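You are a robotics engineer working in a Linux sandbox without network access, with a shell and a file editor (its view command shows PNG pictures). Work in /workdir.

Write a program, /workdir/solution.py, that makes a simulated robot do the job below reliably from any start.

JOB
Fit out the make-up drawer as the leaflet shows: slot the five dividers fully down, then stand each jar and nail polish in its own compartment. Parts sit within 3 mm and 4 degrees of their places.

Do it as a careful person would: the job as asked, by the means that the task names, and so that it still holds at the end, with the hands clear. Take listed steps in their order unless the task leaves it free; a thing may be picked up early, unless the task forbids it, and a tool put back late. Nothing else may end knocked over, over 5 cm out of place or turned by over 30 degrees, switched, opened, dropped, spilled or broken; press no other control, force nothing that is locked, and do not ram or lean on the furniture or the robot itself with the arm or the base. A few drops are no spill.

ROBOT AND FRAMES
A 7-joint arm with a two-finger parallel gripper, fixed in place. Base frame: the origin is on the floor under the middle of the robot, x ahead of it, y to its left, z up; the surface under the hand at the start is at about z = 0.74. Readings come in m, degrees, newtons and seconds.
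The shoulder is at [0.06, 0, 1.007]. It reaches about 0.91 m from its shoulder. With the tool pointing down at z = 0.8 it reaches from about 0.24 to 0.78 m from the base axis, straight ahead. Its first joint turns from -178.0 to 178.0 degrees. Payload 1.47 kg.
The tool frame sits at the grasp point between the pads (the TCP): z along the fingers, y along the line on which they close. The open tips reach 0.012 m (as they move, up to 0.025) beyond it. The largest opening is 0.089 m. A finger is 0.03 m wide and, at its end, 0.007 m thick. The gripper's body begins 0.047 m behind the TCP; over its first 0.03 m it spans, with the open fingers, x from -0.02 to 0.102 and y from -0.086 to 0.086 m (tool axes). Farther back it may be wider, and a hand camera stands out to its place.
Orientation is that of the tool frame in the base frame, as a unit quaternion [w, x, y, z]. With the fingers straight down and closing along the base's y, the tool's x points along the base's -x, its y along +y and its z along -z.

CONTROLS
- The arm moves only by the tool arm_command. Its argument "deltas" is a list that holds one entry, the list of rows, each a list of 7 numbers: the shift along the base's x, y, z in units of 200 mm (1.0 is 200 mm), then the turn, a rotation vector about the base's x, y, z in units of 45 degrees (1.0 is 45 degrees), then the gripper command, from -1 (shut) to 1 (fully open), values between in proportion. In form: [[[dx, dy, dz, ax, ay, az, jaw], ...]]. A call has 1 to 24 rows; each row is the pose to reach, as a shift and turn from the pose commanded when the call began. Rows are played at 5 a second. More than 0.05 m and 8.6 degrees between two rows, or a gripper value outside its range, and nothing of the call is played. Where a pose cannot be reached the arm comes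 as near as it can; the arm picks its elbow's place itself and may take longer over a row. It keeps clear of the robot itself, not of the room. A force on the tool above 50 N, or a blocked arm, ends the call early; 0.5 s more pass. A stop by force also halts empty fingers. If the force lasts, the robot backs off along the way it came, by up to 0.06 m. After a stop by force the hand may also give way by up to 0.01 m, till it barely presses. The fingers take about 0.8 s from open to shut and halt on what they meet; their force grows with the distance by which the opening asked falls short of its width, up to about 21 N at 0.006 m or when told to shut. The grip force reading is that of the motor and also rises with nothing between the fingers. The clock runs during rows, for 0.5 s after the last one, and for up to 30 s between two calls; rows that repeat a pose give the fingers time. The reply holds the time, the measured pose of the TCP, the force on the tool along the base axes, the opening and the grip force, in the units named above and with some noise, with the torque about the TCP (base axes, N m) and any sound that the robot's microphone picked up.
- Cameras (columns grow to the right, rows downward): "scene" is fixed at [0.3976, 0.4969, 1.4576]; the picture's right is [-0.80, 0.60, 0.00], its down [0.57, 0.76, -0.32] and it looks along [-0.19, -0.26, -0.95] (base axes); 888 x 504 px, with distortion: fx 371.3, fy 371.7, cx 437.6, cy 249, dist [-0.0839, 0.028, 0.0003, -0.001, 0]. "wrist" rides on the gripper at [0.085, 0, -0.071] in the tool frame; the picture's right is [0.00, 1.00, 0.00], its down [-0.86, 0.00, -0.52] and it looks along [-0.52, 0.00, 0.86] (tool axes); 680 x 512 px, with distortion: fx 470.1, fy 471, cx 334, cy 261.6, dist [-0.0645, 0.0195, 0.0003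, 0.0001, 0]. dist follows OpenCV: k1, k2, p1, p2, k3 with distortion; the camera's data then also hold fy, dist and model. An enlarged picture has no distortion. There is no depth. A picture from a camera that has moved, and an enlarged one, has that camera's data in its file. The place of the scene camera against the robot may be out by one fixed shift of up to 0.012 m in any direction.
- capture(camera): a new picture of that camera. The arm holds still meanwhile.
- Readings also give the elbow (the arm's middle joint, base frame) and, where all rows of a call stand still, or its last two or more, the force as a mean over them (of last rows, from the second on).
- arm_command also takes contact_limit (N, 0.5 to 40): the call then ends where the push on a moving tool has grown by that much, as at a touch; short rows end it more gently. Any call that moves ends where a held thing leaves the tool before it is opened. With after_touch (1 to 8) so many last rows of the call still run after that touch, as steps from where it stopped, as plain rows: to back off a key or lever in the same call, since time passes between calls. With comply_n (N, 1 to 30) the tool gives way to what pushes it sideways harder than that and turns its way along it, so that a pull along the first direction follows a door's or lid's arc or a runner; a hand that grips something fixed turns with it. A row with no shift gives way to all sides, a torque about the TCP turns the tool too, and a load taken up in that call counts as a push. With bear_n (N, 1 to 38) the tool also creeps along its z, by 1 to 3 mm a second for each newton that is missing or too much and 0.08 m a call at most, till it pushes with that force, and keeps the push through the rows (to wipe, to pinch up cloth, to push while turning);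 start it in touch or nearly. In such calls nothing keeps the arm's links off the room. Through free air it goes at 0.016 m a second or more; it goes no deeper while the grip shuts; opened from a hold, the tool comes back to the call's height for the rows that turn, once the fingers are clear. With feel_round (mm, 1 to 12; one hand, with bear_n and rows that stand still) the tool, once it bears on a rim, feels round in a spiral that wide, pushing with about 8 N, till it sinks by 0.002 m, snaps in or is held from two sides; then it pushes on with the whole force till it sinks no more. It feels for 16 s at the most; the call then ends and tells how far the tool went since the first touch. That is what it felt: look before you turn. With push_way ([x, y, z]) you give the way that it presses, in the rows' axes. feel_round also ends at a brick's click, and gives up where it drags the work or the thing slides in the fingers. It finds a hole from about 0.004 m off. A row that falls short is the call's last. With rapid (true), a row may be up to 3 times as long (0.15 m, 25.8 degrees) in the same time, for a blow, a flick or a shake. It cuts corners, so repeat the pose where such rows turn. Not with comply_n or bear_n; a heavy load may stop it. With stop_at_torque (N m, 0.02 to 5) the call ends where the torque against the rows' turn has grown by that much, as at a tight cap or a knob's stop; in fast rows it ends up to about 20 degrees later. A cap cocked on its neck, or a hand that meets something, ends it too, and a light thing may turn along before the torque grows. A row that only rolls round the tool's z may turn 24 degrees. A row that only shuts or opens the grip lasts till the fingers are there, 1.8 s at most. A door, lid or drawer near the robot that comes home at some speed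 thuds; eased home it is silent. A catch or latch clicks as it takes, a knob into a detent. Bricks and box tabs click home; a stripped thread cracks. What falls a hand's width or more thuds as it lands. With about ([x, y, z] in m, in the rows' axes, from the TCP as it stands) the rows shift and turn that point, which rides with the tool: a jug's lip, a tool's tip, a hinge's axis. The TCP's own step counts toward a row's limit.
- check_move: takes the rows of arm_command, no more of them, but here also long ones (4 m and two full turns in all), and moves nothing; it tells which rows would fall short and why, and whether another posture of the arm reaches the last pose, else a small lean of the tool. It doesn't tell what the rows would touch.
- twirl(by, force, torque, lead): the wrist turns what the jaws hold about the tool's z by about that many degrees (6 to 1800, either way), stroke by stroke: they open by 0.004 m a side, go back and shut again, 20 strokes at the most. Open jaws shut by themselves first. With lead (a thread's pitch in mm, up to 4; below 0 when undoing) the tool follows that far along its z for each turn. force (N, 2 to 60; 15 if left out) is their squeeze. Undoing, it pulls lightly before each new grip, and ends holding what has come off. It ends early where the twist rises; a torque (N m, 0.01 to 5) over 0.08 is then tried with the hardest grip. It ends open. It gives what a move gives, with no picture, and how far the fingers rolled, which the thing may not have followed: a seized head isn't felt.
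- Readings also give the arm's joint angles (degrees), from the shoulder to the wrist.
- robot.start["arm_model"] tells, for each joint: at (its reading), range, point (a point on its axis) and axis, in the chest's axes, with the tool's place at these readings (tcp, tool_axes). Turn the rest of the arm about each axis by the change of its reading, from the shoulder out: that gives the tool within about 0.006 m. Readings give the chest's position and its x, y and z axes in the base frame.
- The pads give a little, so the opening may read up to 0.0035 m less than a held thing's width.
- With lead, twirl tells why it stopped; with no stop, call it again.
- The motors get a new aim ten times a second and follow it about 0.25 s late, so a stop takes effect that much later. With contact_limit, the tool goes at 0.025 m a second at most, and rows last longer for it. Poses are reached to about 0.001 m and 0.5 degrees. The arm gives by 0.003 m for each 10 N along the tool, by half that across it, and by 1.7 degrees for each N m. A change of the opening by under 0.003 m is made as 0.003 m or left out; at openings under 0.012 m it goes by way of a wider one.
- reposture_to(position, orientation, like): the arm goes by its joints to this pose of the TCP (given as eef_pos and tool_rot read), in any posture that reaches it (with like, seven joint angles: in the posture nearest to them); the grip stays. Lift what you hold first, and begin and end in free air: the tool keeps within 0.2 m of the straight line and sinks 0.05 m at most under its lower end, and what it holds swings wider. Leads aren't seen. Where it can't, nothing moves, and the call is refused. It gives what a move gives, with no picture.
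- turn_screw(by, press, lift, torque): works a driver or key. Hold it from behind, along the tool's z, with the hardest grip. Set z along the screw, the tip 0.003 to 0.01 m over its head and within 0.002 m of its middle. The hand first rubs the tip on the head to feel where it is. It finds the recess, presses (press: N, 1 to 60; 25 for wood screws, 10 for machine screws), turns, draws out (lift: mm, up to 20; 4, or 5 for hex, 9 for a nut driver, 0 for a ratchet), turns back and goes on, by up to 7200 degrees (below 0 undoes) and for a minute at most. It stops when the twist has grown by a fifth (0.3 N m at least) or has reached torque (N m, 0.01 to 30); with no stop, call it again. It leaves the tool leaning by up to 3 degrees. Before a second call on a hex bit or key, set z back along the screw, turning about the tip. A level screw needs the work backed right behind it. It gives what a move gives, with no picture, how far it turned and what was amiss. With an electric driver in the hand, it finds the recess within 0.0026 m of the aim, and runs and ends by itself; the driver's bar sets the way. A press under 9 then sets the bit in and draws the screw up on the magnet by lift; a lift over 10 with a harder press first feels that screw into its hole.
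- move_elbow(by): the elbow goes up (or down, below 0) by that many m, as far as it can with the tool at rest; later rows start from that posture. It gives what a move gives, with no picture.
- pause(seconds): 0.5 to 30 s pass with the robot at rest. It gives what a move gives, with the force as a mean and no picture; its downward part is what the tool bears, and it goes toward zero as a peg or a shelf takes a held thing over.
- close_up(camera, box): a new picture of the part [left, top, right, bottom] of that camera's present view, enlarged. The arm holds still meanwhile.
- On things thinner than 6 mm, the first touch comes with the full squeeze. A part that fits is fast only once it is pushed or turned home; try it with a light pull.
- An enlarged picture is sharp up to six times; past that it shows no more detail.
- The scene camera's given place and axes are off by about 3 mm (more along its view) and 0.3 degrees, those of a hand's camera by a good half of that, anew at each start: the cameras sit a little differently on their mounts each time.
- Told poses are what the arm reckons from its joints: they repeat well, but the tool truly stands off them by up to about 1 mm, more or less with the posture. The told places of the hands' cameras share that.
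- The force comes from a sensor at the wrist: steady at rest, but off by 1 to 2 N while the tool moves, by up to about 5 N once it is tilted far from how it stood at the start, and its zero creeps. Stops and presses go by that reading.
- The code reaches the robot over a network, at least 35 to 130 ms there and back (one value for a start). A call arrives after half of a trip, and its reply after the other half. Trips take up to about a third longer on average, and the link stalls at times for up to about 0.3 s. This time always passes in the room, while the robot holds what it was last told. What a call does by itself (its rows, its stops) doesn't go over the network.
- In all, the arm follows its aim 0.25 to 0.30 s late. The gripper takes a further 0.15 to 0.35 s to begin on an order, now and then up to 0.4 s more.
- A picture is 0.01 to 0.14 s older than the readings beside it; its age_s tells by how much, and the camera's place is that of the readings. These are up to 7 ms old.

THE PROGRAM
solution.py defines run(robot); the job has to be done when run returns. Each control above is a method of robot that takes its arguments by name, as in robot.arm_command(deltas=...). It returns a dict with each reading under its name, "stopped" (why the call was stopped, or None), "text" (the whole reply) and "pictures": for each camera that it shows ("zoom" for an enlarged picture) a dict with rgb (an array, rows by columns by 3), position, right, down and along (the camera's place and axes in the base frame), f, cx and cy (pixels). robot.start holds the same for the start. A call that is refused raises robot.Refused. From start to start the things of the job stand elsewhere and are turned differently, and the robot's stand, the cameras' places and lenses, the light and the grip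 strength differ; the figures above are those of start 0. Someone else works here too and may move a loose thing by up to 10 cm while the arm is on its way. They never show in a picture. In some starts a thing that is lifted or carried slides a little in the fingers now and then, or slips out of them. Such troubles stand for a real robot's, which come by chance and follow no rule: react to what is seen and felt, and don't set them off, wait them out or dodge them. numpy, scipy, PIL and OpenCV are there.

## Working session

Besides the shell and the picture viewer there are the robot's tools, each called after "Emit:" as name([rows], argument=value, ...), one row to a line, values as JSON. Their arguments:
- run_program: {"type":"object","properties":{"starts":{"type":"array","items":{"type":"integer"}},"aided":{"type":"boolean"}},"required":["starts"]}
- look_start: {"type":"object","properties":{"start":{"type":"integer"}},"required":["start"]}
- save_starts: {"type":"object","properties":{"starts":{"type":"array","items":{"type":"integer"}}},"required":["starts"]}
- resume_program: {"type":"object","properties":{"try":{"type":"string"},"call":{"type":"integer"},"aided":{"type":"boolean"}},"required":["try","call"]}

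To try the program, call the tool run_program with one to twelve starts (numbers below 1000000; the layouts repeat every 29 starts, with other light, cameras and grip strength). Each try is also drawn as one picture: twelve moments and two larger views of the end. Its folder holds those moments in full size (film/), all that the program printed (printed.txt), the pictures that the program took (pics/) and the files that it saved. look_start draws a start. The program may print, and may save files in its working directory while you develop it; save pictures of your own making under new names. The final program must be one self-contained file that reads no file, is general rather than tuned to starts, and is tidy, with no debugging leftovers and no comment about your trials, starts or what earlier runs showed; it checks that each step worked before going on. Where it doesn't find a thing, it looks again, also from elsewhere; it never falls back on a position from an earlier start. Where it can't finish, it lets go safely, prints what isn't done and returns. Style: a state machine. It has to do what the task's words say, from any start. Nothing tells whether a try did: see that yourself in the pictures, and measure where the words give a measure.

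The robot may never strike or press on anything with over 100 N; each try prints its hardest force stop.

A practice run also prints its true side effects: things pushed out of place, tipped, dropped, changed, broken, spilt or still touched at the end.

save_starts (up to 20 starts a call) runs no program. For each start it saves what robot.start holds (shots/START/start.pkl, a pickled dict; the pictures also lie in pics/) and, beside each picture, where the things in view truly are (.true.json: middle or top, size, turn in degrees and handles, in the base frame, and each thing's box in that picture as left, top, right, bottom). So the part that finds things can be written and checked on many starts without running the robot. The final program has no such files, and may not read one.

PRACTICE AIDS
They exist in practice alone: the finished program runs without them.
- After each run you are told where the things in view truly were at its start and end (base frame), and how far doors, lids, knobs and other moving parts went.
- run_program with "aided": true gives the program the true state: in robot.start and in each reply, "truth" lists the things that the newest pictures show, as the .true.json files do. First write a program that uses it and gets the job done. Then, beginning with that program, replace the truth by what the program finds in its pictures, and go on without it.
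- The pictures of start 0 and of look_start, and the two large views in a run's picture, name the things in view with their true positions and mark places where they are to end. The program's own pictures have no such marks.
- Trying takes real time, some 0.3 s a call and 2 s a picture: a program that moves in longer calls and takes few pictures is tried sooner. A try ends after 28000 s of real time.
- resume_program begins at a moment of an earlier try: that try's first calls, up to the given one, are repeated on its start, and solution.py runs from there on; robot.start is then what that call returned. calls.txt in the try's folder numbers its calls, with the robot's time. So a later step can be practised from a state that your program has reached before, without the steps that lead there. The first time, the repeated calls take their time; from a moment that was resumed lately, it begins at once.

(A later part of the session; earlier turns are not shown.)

```bash
cd /workdir; cat dev/src/p1_base.py dev/src/p2_vision.py
```

```text
"""Fit out the make-up drawer: five dividers, then the jars, then the nail polishes.

Everything is found by fitting models of the parts to pictures. The job is a state
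machine (class Job); each state checks its result and names the state that follows.
Lengths are in metres, angles in radians, poses are 4 x 4 matrices in the base frame.
"""
from dataclasses import dataclass, field, replace
from functools import cached_property, lru_cache
from itertools import combinations, islice, product

import cv2
import numpy as np
from scipy.optimize import least_squares, linear_sum_assignment
from scipy.spatial.transform import Rotation

DEG = np.pi / 180
UP = np.array([0.0, 0.0, 1.0])


# ---------------------------------------------------------------- geometry

def unit(v):
    v = np.asarray(v, float)
    return v / np.maximum(np.linalg.norm(v, axis=-1, keepdims=True), 1e-12)


def wrap(angle):
    return (angle + np.pi) % (2 * np.pi) - np.pi


def turn(vector):
    return cv2.Rodrigues(np.asarray(vector, float))[0]


def turn_vector(matrix):
    return Rotation.from_matrix(matrix).as_rotvec()


def make_pose(place=(0, 0, 0), axes=np.eye(3)):
    pose = np.eye(4)
    pose[:3, :3], pose[:3, 3] = axes, place
    return pose


def level_pose(place, yaw):
    return make_pose(place, turn(UP * yaw))


def axes_from(x, z):
    """Axes with the given z, and with x as near as it can be to the given one."""
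    z = unit(z)
    x = unit(x - z * (np.asarray(x) @ z))
    return np.column_stack([x, np.cross(z, x), z])


def apply(pose, points):
    return np.asarray(points, float) @ pose[:3, :3].T + pose[:3, 3]


def invert(pose):
    return make_pose(-pose[:3, :3].T @ pose[:3, 3], pose[:3, :3].T)


def nudge(pose, change):
    """The pose shifted by change[:3] and turned by change[3:], in its own axes."""
    return pose @ make_pose(change[:3], turn(change[3:]))


def shifted(pose, shift):
    return make_pose(pose[:3, 3] + shift, pose[:3, :3])


HALF_TURN = level_pose((0, 0, 0), np.pi)
EITHER_WAY = (np.eye(4), HALF_TURN)
UPSIDE_DOWN = make_pose(axes=turn((np.pi, 0, 0)))


def yaw_of(pose):
    return np.arctan2(pose[1, 0], pose[0, 0])


def tilt_of(pose):
    return np.arccos(np.clip(pose[2, 2], -1, 1))


def gap(a, b):
    """Distance and angle between two poses."""
    return (np.linalg.norm(a[:3, 3] - b[:3, 3]),
            np.linalg.norm(turn_vector(a[:3, :3].T @ b[:3, :3])))


def heading(yaw):
    return np.array([np.cos(yaw), np.sin(yaw), 0.0])


# ---------------------------------------------------------------- the parts

TABLE_Z = 0.740
BOARD_Z = 0.749
BOARD_HALF = (0.350, 0.180)

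# The drawer's frame: under the middle of its inside, x to the right, y to the back.
INSIDE_HALF = (0.132, 0.097)
WALL, LINER, SLOT = 0.012, 0.004, 0.005
FLOOR_TOP, LINER_TOP, WALL_TOP, FRONT_TOP = 0.006, 0.050, 0.068, 0.078
SLOTS_X = (-0.065, 0.0, 0.065)
SLOTS_Y = (-0.032, 0.032)
COMPARTMENTS = list(product((-0.0975, -0.0325, 0.0325, 0.0975), (-0.0635, 0.0, 0.0635)))

DIVIDER_LENGTH = {'long': 0.263, 'short': 0.193}
DIVIDER_HEIGHT, DIVIDER_THICK, CHAMFER = 0.040, 0.004, 0.002
NOTCHES = {'long': (1, SLOTS_X), 'short': (-1, SLOTS_Y)}  # from above, from below
RACK = (('long', -0.325), ('long', -0.291),
        ('short', -0.257), ('short', -0.223), ('short', -0.189))

# Turned things: rings (height, radius) of the coloured body, then of the black cap.
SHAPES = {'jar': (((0.0, 0.0238), (0.001, 0.0245), (0.055, 0.0245), (0.056, 0.0235)),),
          'nail polish': (((0.0005, 0.0176), (0.0015, 0.0179), (0.0255, 0.0179), (0.032, 0.009)),
                          ((0.032, 0.0081), (0.060, 0.0081), (0.061, 0.0073)))}
GLOSS = {'jar': 0.0, 'nail polish': 0.0008}  # how near its outline a body shows no colour
GROOVE_Z = 0.037
ITEMS = (('pink', 'jar'), ('yellow', 'jar'), ('blue', 'jar'),
         ('teal', 'nail polish'), ('purple', 'nail polish'), ('red', 'nail polish'))

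WHITE, WOOD, GREEN, OTHER = range(4)


@dataclass(eq=False)
class Body:
    """A rigid thing made of boxes: rows of low corner, high corner and material."""
    boxes: np.ndarray
    pose: np.ndarray

    def at(self, pose):
        return replace(self, pose=pose)

    def hit(self, eye, rays):
        """How far each ray goes until it meets the thing, and the material there."""
        origin, local = apply(invert(self.pose), eye), rays @ self.pose[:3, :3]
        inverse = 1 / np.where(abs(local) < 1e-9, 1e-9, local)[:, None]
        a, b = (self.boxes[:, :3] - origin) * inverse, (self.boxes[:, 3:6] - origin) * inverse
        enter, leave = np.minimum(a, b).max(2), np.maximum(a, b).min(2)
        enter[(enter > leave) | (enter < 0)] = np.inf
        return enter.min(1), self.boxes[enter.argmin(1), 6]

    def distance(self, points):
        """The least distance of some points from the thing."""
        local = apply(invert(self.pose), points)
        apart = np.maximum(self.boxes[:, :3] - local.max(0), local.min(0) - self.boxes[:, 3:6]).max(1)
        boxes = self.boxes[apart <= max(0.03, apart.min())]
        beyond = np.maximum(boxes[:, :3] - local[:, None], local[:, None] - boxes[:, 3:6])
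        return (np.linalg.norm(np.maximum(beyond, 0), axis=2) + np.minimum(beyond.max(2), 0)).min()


@dataclass(eq=False)
class Turned:
    """A jar or a nail polish. Its frame lies in the middle of its foot, with z along its axis."""
    colour: str
    kind: str
    pose: np.ndarray

    def at(self, pose):
        return replace(self, pose=pose)

    @property
    def cylinders(self):
        """Low end, high end and radius of the body and of the cap."""
        return [(rings[0][0], rings[-1][0], rings[1][1]) for rings in SHAPES[self.kind]]

    @property
    def middle(self):
        return apply(self.pose, UP * self.cylinders[0][1] / 2)

    def hit(self, eye, rays):
        origin, local = apply(invert(self.pose), eye), rays @ self.pose[:3, :3] + 1e-9
        slope = (local[:, :2] ** 2).sum(1)
        nearest = -(local[:, :2] @ origin[:2]) / slope
        distance = np.full(len(rays), np.inf)
        for low, high, radius in self.cylinders:
            square = nearest ** 2 - (origin[:2] @ origin[:2] - (radius + 0.002) ** 2) / slope
            half = np.sqrt(np.maximum(square, 0))
            ends = np.sort((np.array([[low], [high + 0.002]]) - origin[2]) / local[:, 2], axis=0)
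            enter, leave = np.maximum(nearest - half, ends[0]), np.minimum(nearest + half, ends[1])
            distance = np.minimum(distance, np.where((enter < leave) & (enter > 0), enter, np.inf))
        return distance, np.full(len(rays), OTHER)

    def distance(self, points):
        x, y, z = apply(invert(self.pose), points).T
        beyond = np.array([(np.hypot(x, y) - radius, np.maximum(low - z, z - high))
                           for low, high, radius in self.cylinders])
        return (np.linalg.norm(np.maximum(beyond, 0), axis=1) + np.minimum(beyond.max(1), 0)).min()


@lru_cache(maxsize=None)
def ring_points(rings, count=48):
    return np.array([radius * heading(angle) + z * UP for z, radius in rings
                     for angle in np.arange(count) * 2 * np.pi / count])


def corners(low, high):
    return np.array(list(product(*zip(low, high))), float)


def box_skin(low, high, spacing):
    counts = np.ceil(np.subtract(high, low) / spacing).astype(int) + 1
    points = np.array(list(product(*map(np.linspace, low, high, counts))))
    return points[(np.isclose(points, low) | np.isclose(points, high)).any(1)]


def drawer_boxes():
    a, b = INSIDE_HALF
    boxes = [(-a, -b, 0, a, b, FLOOR_TOP, WHITE),
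             (-a - WALL, -b, 0, -a, b + WALL, WALL_TOP, WHITE),
             (a, -b, 0, a + WALL, b + WALL, WALL_TOP, WHITE),
             (-a, b, 0, a, b + WALL, WALL_TOP, WHITE),
             (-0.152, -b - WALL, 0, 0.152, -b, FRONT_TOP, WHITE),
             (-0.013, -b - WALL - 0.025, 0.026, 0.013, -b - WALL, 0.052, OTHER)]
    for y, (x0, x1) in product((-b, b - LINER), between_slots(a, SLOTS_X)):
        boxes.append((x0, y, FLOOR_TOP, x1, y + LINER, LINER_TOP, WOOD))
    for x, (y0, y1) in product((-a, a - LINER), between_slots(b, SLOTS_Y)):
        boxes.append((x, y0, FLOOR_TOP, x + LINER, y1, LINER_TOP, WOOD))
    return np.array(boxes)


def between_slots(half, slots):
    ends = [-half] + [s + side * SLOT / 2 for s in slots for side in (-1, 1)] + [half]
    return list(zip(ends[::2], ends[1::2]))


def divider_boxes(kind):
    """A divider about its middle, with x along it and z up."""
    a, t, h = DIVIDER_LENGTH[kind] / 2, DIVIDER_THICK / 2, DIVIDER_HEIGHT / 2
    way, slots = NOTCHES[kind]
    spans = [(-a + CHAMFER, a - CHAMFER, 0, -h), (-a, a, 0, -h + CHAMFER)]
    for x0, x1 in between_slots(a, slots):
        spans += [(x0, x1, 0, h - CHAMFER), (x0 + CHAMFER, x1 - CHAMFER, 0, h)]
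    return np.array([(x0, -t, min(way * z0, way * z1), x1, t, max(way * z0, way * z1), WOOD)
                     for x0, x1, z0, z1 in spans])


def board_boxes():
    a, b = BOARD_HALF
    boxes = [(-a, -b, TABLE_Z - BOARD_Z, a, b, 0, GREEN)]
    for (kind, x), side in product(RACK, (-1, 1)):
        y = side * (DIVIDER_LENGTH[kind] / 2 - 0.034)
        boxes.append((x - 0.009, y - 0.009, 0, x + 0.009, y + 0.009, 0.014, OTHER))
    return np.array(boxes)


def rack_pose(x):
    """Where a divider stands in its rack, in the board's frame."""
    return level_pose((x, 0, DIVIDER_HEIGHT / 2), np.pi / 2)


def slot_poses(kind):
    """Where the dividers of a kind belong, in the drawer's frame."""
    z = FLOOR_TOP + DIVIDER_HEIGHT / 2
    if kind == 'long':
        return [level_pose((0, y, z), 0) for y in SLOTS_Y]
    return [level_pose((x, 0, z), np.pi / 2) for x in SLOTS_X]


def placed_boxes(boxes, pose):
    """Boxes carried over by a pose that turns them by right angles."""
    a, b = apply(pose, boxes[:, :3]), apply(pose, boxes[:, 3:6])
    return np.column_stack([np.minimum(a, b), np.maximum(a, b), boxes[:, 6]])


# ---------------------------------------------------------------- pictures

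# Hue (degrees), its tolerance, and the range of saturation.
COLOURS = {'pink': (347, 20, 0.17, 0.56), 'blue': (213, 15, 0.38, 1.1),
           'yellow': (52, 11, 0.42, 1.1), 'red': (358, 14, 0.56, 1.1),
           'purple': (270, 26, 0.33, 1.1), 'teal': (174, 22, 0.47, 1.1),
           WOOD: (33, 14, 0.50, 1.5), GREEN: (150, 55, 0.09, 0.48)}

# Mixes of red, green and blue that are higher on the first material than on the second.
CONTRAST = {(WHITE, WOOD): (-0.45, 0, 1), (WHITE, GREEN): (1, -0.6, 0), (WOOD, GREEN): (1, -1, 0)}


def ramp(value, middle, width):
    return np.clip((value - middle) / width + 0.5, 0, 1)


def white_balance(picture):
    """Gains for red, green and blue that make the brightest parts of a picture grey."""
    colours = cv2.blur(picture['rgb'].astype(np.float32), (5, 5))[::4, ::4].reshape(-1, 3)
    colours = colours[colours.max(1) < 250]
    white = np.median(colours[colours.min(1) >= np.percentile(colours.min(1), 90)], axis=0)
    return np.minimum(white.max() / white, 1.15)


class View:
    """A picture freed of distortion, with its camera. `hidden` marks pixels of no use."""
    BORDER = 20

    def __init__(self, picture, gains):
        f, cx, cy = picture['f'], picture['cx'], picture['cy']
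        lens = np.array([[f, 0, cx], [0, picture.get('fy', f), cy], [0, 0, 1]])
        self.f, self.centre = f, np.array([cx, cy]) + self.BORDER
        flat = np.array([[f, 0, self.centre[0]], [0, f, self.centre[1]], [0, 0, 1]])
        height, width = picture['rgb'].shape[:2]
        self.size = (width + 2 * self.BORDER, height + 2 * self.BORDER)
        x, y = cv2.initUndistortRectifyMap(lens, np.array(picture.get('dist', np.zeros(5)), float),
                                           None, flat, self.size, cv2.CV_32FC1)
        self.rgb = cv2.remap((picture['rgb'] * gains).astype(np.float32), x, y, cv2.INTER_CUBIC,
                             borderMode=cv2.BORDER_REPLICATE).clip(0, 255)
        self.hidden = ((x < 1) | (y < 1) | (x > width - 2) | (y > height - 2)).astype(np.uint8)
        left, _, right = np.linalg.svd(np.column_stack([picture[k] for k in ('right', 'down', 'along')]))
        self.told = make_pose(picture['position'], left @ right)
        self.pose = self.told
        self._maps = {}

    def correct(self, mounting):
        self.pose = nudge(self.told, mounting)

    @property
    def eye(self):
        return self.pose[:3, 3]

    def project(self, points):
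        seen = (points - self.eye) @ self.pose[:3, :3]
        return seen[..., :2] / np.maximum(seen[..., 2:], 1e-3) * self.f + self.centre

    def rays(self, pixels):
        flat = (np.asarray(pixels, float) - self.centre) / self.f
        return unit(np.concatenate([flat, np.ones_like(flat[..., :1])], -1) @ self.pose[:3, :3].T)

    def on_level(self, pixels, z):
        rays = self.rays(pixels)
        return self.eye + rays * (z - self.eye[2]) / np.minimum(rays[..., 2:], -1e-3)

    @staticmethod
    def sample(image, pixels, outside=0.0):
        grid = pixels.reshape(pixels.shape[0], -1, 2).astype(np.float32)
        values = cv2.remap(image, grid, None, cv2.INTER_LINEAR, borderValue=(outside,) * 3)
        return values.reshape(pixels.shape[:-1] + image.shape[2:])

    def shows(self, pixels):
        return self.sample(self.hidden, pixels, 1) == 0

    def outline(self, points):
        """The convex outline of some points in the picture."""
        return cv2.convexHull(self.project(points).clip(-2e4, 2e4).astype(np.float32))[:, 0]

    def hide(self, points):
        cv2.fillConvexPoly(self.hidden, self.outline(points).round().astype(np.int32), 1)

    @cached_property
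    def hsv(self):
        return cv2.split(cv2.cvtColor(cv2.GaussianBlur(self.rgb, (0, 0), 0.8) / 255, cv2.COLOR_RGB2HSV))

    @cached_property
    def darkness(self):
        return -0.6 * np.log(cv2.GaussianBlur(self.rgb, (0, 0), 0.6).max(2) + 12)

    def likeness(self, colour):
        """How much each pixel looks like a colour or a material, from 0 to 1."""
        if colour not in self._maps:
            hue, saturation, value = self.hsv
            if colour == WHITE:
                like = ramp(-saturation, -0.30, 0.12) * ramp(value, 0.45, 0.6) * (1 - self.likeness(GREEN))
            else:
                middle, tolerance, low, high = COLOURS[colour]
                if colour == WOOD:  # light makes wood paler, and shade makes white browner
                    saturation = saturation + 0.28 * value
                off = abs((hue - middle + 180) % 360 - 180)
                like = (ramp(-off, -tolerance, 6) * ramp(saturation, low, 0.08)
                        * ramp(-saturation, -high, 0.08) * ramp(value, 0.08, 0.05))
            self._maps[colour] = like.astype(np.float32)
        return self._maps[colour]


# ---------------------------------------------------------------- fitting models to pictures

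def cast(eye, rays, things, ground):
    """The material that each ray meets first, and how far away."""
    material = np.full(len(rays), ground)
    distance = (TABLE_Z - eye[2]) / np.minimum(rays[:, 2], -1e-3)
    for thing in things:
        far, kind = thing.hit(eye, rays)
        nearer = far < distance
        material[nearer], distance[nearer] = kind[nearer], far[nearer]
    return material, distance


def search_level(view, start, pattern, reach, yaws, step):
    """Try a grid of level poses round `start`; return the best and its score (0 to 1).

    pattern(pose) lists pairs of an image and the points where that image should be bright."""
    span = np.arange(-reach, reach + step / 2, step)
    shifts = np.array([(x, y, 0) for x, y in product(span, span) if np.hypot(x, y) <= reach + step / 2])
    moved = (shifts @ view.pose[:3, :3]).astype(np.float32)
    best = (start, 0.0)
    for yaw in yaws:
        pose, scores = start @ level_pose((0, 0, 0), yaw), []
        for image, points in pattern(pose):
            spots = ((points - view.eye) @ view.pose[:3, :3]).astype(np.float32) + moved[:, None]
            pixels = spots[..., :2] / np.maximum(spots[..., 2:], 1e-3) * view.f + view.centre
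            scores.append(view.sample(image, pixels, 0.35).mean(1))
        score = np.mean(scores, 0)
        if score.max() > best[1]:
            best = (shifted(pose, shifts[score.argmax()]), float(score.max()))
    return best


def search_body(view, body, reach, yaws, step, ground):
    """search_level for a thing made of boxes, by the colours of its materials."""
    low, high = body.boxes[:, :3].min(0), body.boxes[:, 3:6].max(0)
    margin = np.array([0.03, 0.03, 0])
    aims = np.random.default_rng(0).uniform(low - margin, high + margin, (2000, 3))
    blur = max(0.5, 0.4 * step * view.f / np.linalg.norm(body.pose[:3, 3] - view.eye))
    images = {m: cv2.GaussianBlur(np.where(view.hidden, np.float32(0.35), view.likeness(m)), (0, 0), blur)
              for m in (WHITE, WOOD, GREEN)}

    def pattern(pose):
        rays = unit(apply(pose, aims) - view.eye)
        material, distance = cast(view.eye, rays, [body.at(pose)], ground)
        points = view.eye + rays * distance[:, None]
        return [(image, points[material == m][:160]) for m, image in images.items() if (material == m).sum() > 10]
    return search_level(view, body.pose, pattern, reach, yaws, step)


def seek_body(view, body, reach, yaw_reach, ground=GREEN):
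    """search_body from coarse to fine."""
    step, yaw_step = np.clip(reach / 12, 0.004, 0.014), min(10 * DEG, yaw_reach / 3)
    pose, _ = search_body(view, body, reach, np.arange(-yaw_reach, yaw_reach * 1.01, yaw_step), step, ground)
    pose, _ = search_body(view, body.at(pose), 2 * step, np.linspace(-1, 1, 7) * yaw_step, step / 2.5, ground)
    return search_body(view, body.at(pose), 0.005, np.linspace(-1.5, 1.5, 7) * DEG, 0.001, ground)


def seek_drawer(view):
    """Search all of the arm's range that a view shows for the drawer, its front toward the robot."""
    best = (None, 0.0)
    for azimuth in np.arange(-180, 180, 30) * DEG:
        seed = level_pose(0.57 * heading(azimuth) + BOARD_Z * UP, azimuth - np.pi / 2)
        if view.shows(view.project(apply(seed, [(0, 0, 0), (0, 0.15, 0), (0, -0.15, 0)]))).any():
            best = max(best, seek_body(view, Body(drawer_boxes(), seed), 0.24, 90 * DEG), key=lambda b: b[1])
    pose, score = best
    if pose is not None and pose[:2, 1] @ pose[:2, 3] < 0:
        pose = pose @ level_pose((0, 0, 0), np.pi)
    return pose, score


@lru_cache(maxsize=32)
def edge_points(boxes, spacing=0.006):
    """Points along the edges of the boxes, the edges' directions, and weights."""
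    boxes, points, ways, weights = np.array(boxes), [], [], []
    for box, axis in product(boxes[boxes[:, 6] != OTHER], range(3)):
        length = box[3 + axis] - box[axis]
        if length > 0.012:
            along, weight = np.linspace(0.004, length - 0.004, int(length / spacing)), 1.0
        elif axis == 1 and np.all(boxes[:, 6] == WOOD):
            along, weight = [length / 2], 2.0
        else:
            continue
        for t, corner in product(along, product((0, 1), repeat=2)):
            share = np.insert(np.array(corner, float), axis, t / length)
            points.append(box[:3] + share * (box[3:6] - box[:3]))
            ways.append(np.eye(3)[axis])
            weights.append(weight)
    return np.array(points), np.array(ways), np.array(weights)


def profiles(view, image, pixels, normals, reach):
    """An image's values on short lines across an outline, at half-pixel steps."""
    steps = np.arange(-reach - 1, reach + 1.01, 0.5)
    along = normals[:, ::-1] * (1, -1)
    grid = (pixels[:, None, None] + normals[:, None, None] * steps[:, None, None]
            + along[:, None, None] * np.array([-1.5, -0.5, 0.5, 1.5])[:, None])
    return view.sample(image, grid).mean(2), steps


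def steepest(values, steps):
    """Where each profile rises most, and how much; nothing if that is at one of its ends."""
    rise = values[:, 4:] - values[:, :-4] + values[:, 3:-1] - values[:, 1:-3]
    rows, peak = np.arange(len(rise)), rise.argmax(1)
    inner = np.clip(peak, 1, rise.shape[1] - 2)
    a, b, c = rise[rows, inner - 1], rise[rows, inner], rise[rows, inner + 1]
    place = steps[2:-2][inner] + np.clip(0.25 * (a - c) / np.minimum(a - 2 * b + c, -1e-6), -0.5, 0.5)
    return place, np.where(peak == inner, b, 0.0)


@dataclass
class Marks:
    """Edge points of a model, each with the spot and normal found for it in a view."""
    view: View
    points: np.ndarray
    pixels: np.ndarray
    normals: np.ndarray
    weights: np.ndarray
    expected: int
    slack: float = 1.5

    def misses(self, pose):
        return ((self.view.project(apply(pose, self.points)) - self.pixels) * self.normals).sum(1)


def box_marks(view, body, others, reach):
    """Look for the edges of a thing made of boxes where it stands out against another material."""
    points, ways, weights = edge_points(tuple(map(tuple, body.boxes)))
    world = apply(body.pose, points)
    pixels = view.project(world)
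    along = view.project(apply(body.pose, points + ways * 0.001)) - pixels
    normals = unit(along)[:, ::-1] * (-1, 1)
    keep = ((np.linalg.norm(along, axis=1) > 0.25) & view.shows(pixels + normals * (reach + 2))
            & view.shows(pixels - normals * (reach + 2)))
    sides = {}
    for offset in (-0.3, 0.3, -2.5, 2.5):
        rays = view.rays(pixels[keep] + normals[keep] * offset)
        material, distance = np.full(len(keep), OTHER), np.zeros(len(keep))
        material[keep], distance[keep] = cast(view.eye, rays, [body, *others], WHITE)
        sides[offset] = material, distance
        keep &= material != OTHER
        if offset == 0.3:
            depth = np.minimum(distance, sides[-0.3][1]) - np.linalg.norm(world - view.eye, axis=1)
            keep &= (material != sides[-0.3][0]) & (abs(depth) < 0.002) & (abs(distance - sides[-0.3][1]) > 0.003)
        elif abs(offset) > 1:
            keep &= material == sides[np.sign(offset) * 0.3][0]
    points, pixels, normals, weights = points[keep], pixels[keep], normals[keep], weights[keep]
    if not keep.any():
        return Marks(view, points, pixels, normals, weights, 0)
    mixes = np.array([CONTRAST[b, a] if (b, a) in CONTRAST else -np.array(CONTRAST[a, b])
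                      for a, b in zip(sides[-0.3][0][keep], sides[0.3][0][keep])])
    colours, steps = profiles(view, view.rgb, pixels, normals, reach)
    place, rise = steepest((colours * mixes[:, None]).sum(2), steps)
    found = rise > 10
    pixels = pixels + normals * place[:, None]
    return Marks(view, points[found], pixels[found], normals[found], weights[found], len(found))


def outline_points(view, pose, rings, count):
    """Points of a turned part that make its outline in a view, their pixels and inward normals."""
    points = ring_points(rings)
    pixels = view.project(apply(pose, points))
    loop = cv2.convexHull(pixels.astype(np.float32), returnPoints=False)[:, 0]
    loop = np.append(loop, loop[0])
    sides = np.diff(pixels[loop], axis=0)
    run = np.concatenate([[0], np.cumsum(np.linalg.norm(sides, axis=1))])
    at = np.linspace(0, run[-1], count, endpoint=False)
    points = np.column_stack([np.interp(at, run, column) for column in points[loop].T])
    normals = unit(sides)[np.searchsorted(run, at, 'right') - 1][:, ::-1] * (-1, 1)
    return points, view.project(apply(pose, points)), normals


def in_sight(view, item, points, normals, others, cover):
    """Which points of an item's edge are hidden neither by other things nor by the rings `cover`."""
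    world = apply(item.pose, points)
    pixels = view.project(world)
    keep = view.shows(pixels + normals * 3) & view.shows(pixels - normals * 3)
    for offset in (-1.5, 1.5):
        distance = cast(view.eye, view.rays(pixels + normals * offset), others, OTHER)[1]
        keep &= distance > np.linalg.norm(world - view.eye, axis=1) - 0.008
    if cover:
        outline = view.outline(apply(item.pose, ring_points(cover)))
        keep &= [cv2.pointPolygonTest(outline, tuple(p), True) < -2.5 for p in pixels.tolist()]
    return keep


def outline_marks(view, item, others, reach):
    """Look for the outline of an item's coloured body and of its black cap."""
    parts, found, expected = SHAPES[item.kind], [], 0
    from_top = apply(invert(item.pose), view.eye)[2] > parts[0][-1][0]
    for index, rings in enumerate(parts):
        rings = rings if index else tuple((z, radius - GLOSS[item.kind]) for z, radius in rings)
        points, pixels, normals = outline_points(view, item.pose, rings, 36 if index else 60)
        cover = parts[1 - index] if len(parts) > 1 and not (index and from_top) else None
        keep = in_sight(view, item, points, normals, others, cover)
        if keep.any():
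            points, pixels, normals = points[keep], pixels[keep], normals[keep]
            image = view.darkness if index else view.likeness(item.colour)
            place, rise = steepest(*profiles(view, image, pixels, normals, reach))
            pixels = pixels + normals * place[:, None]
            good = (rise > 0.3) & view.shows(pixels - normals * 2)
            found.append(np.column_stack([points, pixels, normals, np.full(len(good), 1 - index / 2)])[good])
            expected += len(good)
    rows = np.vstack(found or [np.zeros((0, 8))])
    return Marks(view, rows[:, :3], rows[:, 3:5], rows[:, 5:7], rows[:, 7], expected, 2.2)


def rim_marks(view, item, others, reach):
    """Look for the upper rim of a standing item's body, which is sharper than its outline."""
    body, *cap = SHAPES[item.kind]
    points = ring_points((body[-2],))
    pixels = view.project(apply(item.pose, points))
    normals = unit(np.roll(pixels, -1, 0) - np.roll(pixels, 1, 0))[:, ::-1] * (-1, 1)
    keep = in_sight(view, item, points, normals, others, cap and cap[0])
    colours, steps = profiles(view, np.sqrt(view.rgb), pixels, normals, reach)
    mixes = unit(colours[:, -2:].mean(1) - colours[:, :2].mean(1))
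    place, rise = steepest((colours * mixes[:, None]).sum(2), steps)
    found = keep & (rise > 1)
    pixels = pixels + normals * place[:, None]
    return Marks(view, points[found], pixels[found], normals[found], np.ones(found.sum()), keep.sum())


@dataclass
class Fit:
    """A fitted pose, the share and number of edge points that bear it out, and its uncertainty."""
    pose: np.ndarray
    support: float = 0.0
    count: int = 0
    sigma: np.ndarray = field(default_factory=lambda: np.ones(6))
    marks: list = field(default_factory=list)


def solve(misses, start, spread, scale):
    """Robust least squares with a prior round zero. Returns the values and their uncertainty."""
    def terms(x):
        r = misses(x * spread) / scale
        return np.concatenate([np.sign(r) * np.sqrt(np.log1p(r * r)), x])
    result = least_squares(terms, start / spread, method='lm', max_nfev=30 * len(start))
    return result.x * spread, np.sqrt(np.diag(np.linalg.inv(result.jac.T @ result.jac))) * spread


def fit_thing(views, thing, spread, others=(), reaches=(7, 4, 2.5, 2), find_marks=None):
    """Fit a thing's edges to the views; `spread` tells how far each part of its pose may be off."""
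    find_marks = find_marks or (box_marks if isinstance(thing, Body) else outline_marks)
    spread, change = np.array(spread), np.zeros(6)
    for reach in reaches:
        guess = thing.at(nudge(thing.pose, change))
        marks = [find_marks(view, guess, others, reach) for view in views]
        if sum(len(m.points) for m in marks) < 12:
            return Fit(thing.pose, marks=marks)

        def misses(change):
            pose = nudge(thing.pose, change)
            return np.concatenate([m.misses(pose) * m.weights for m in marks])
        change, sigma = solve(misses, change, spread, max(0.7, reach / 3))
    pose = nudge(thing.pose, change)
    count = int(sum((abs(m.misses(pose)) < m.slack).sum() for m in marks))
    return Fit(pose, count / sum(m.expected for m in marks), count, sigma, marks)


def calibrate(fits):
    """The hand camera's error of mounting, from fits of a level body in several views."""
    groups, anchors = [], []
    for fit in fits:
        if not anchors or gap(fit.pose, anchors[-1])[0] > 0.012 or gap(fit.pose, anchors[-1])[1] > 1.5 * DEG:
            anchors.append(level_pose((*fit.pose[:2, 3], BOARD_Z), yaw_of(fit.pose)))
        groups.append(len(anchors) - 1)
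    spread = np.concatenate([[0.002] * 3, [0.2 * DEG] * 3, [0.01, 0.01, 0.02] * len(anchors),
                             [0.0002] * 3 * len(fits)])

    def misses(x):
        places = x[6:6 + 3 * len(anchors)].reshape(-1, 3)
        slack = x[6 + 3 * len(anchors):].reshape(-1, 3)
        terms = []
        for fit, group, shift in zip(fits, groups, slack):
            marks = fit.marks[0]
            marks.view.correct(x[:6])
            pose = anchors[group] @ level_pose((*places[group, :2], 0), places[group, 2])
            terms.append(marks.misses(shifted(pose, shift)))
        return np.concatenate(terms)
    return solve(misses, np.zeros(len(spread)), spread, 1.0)[0][:6]
```

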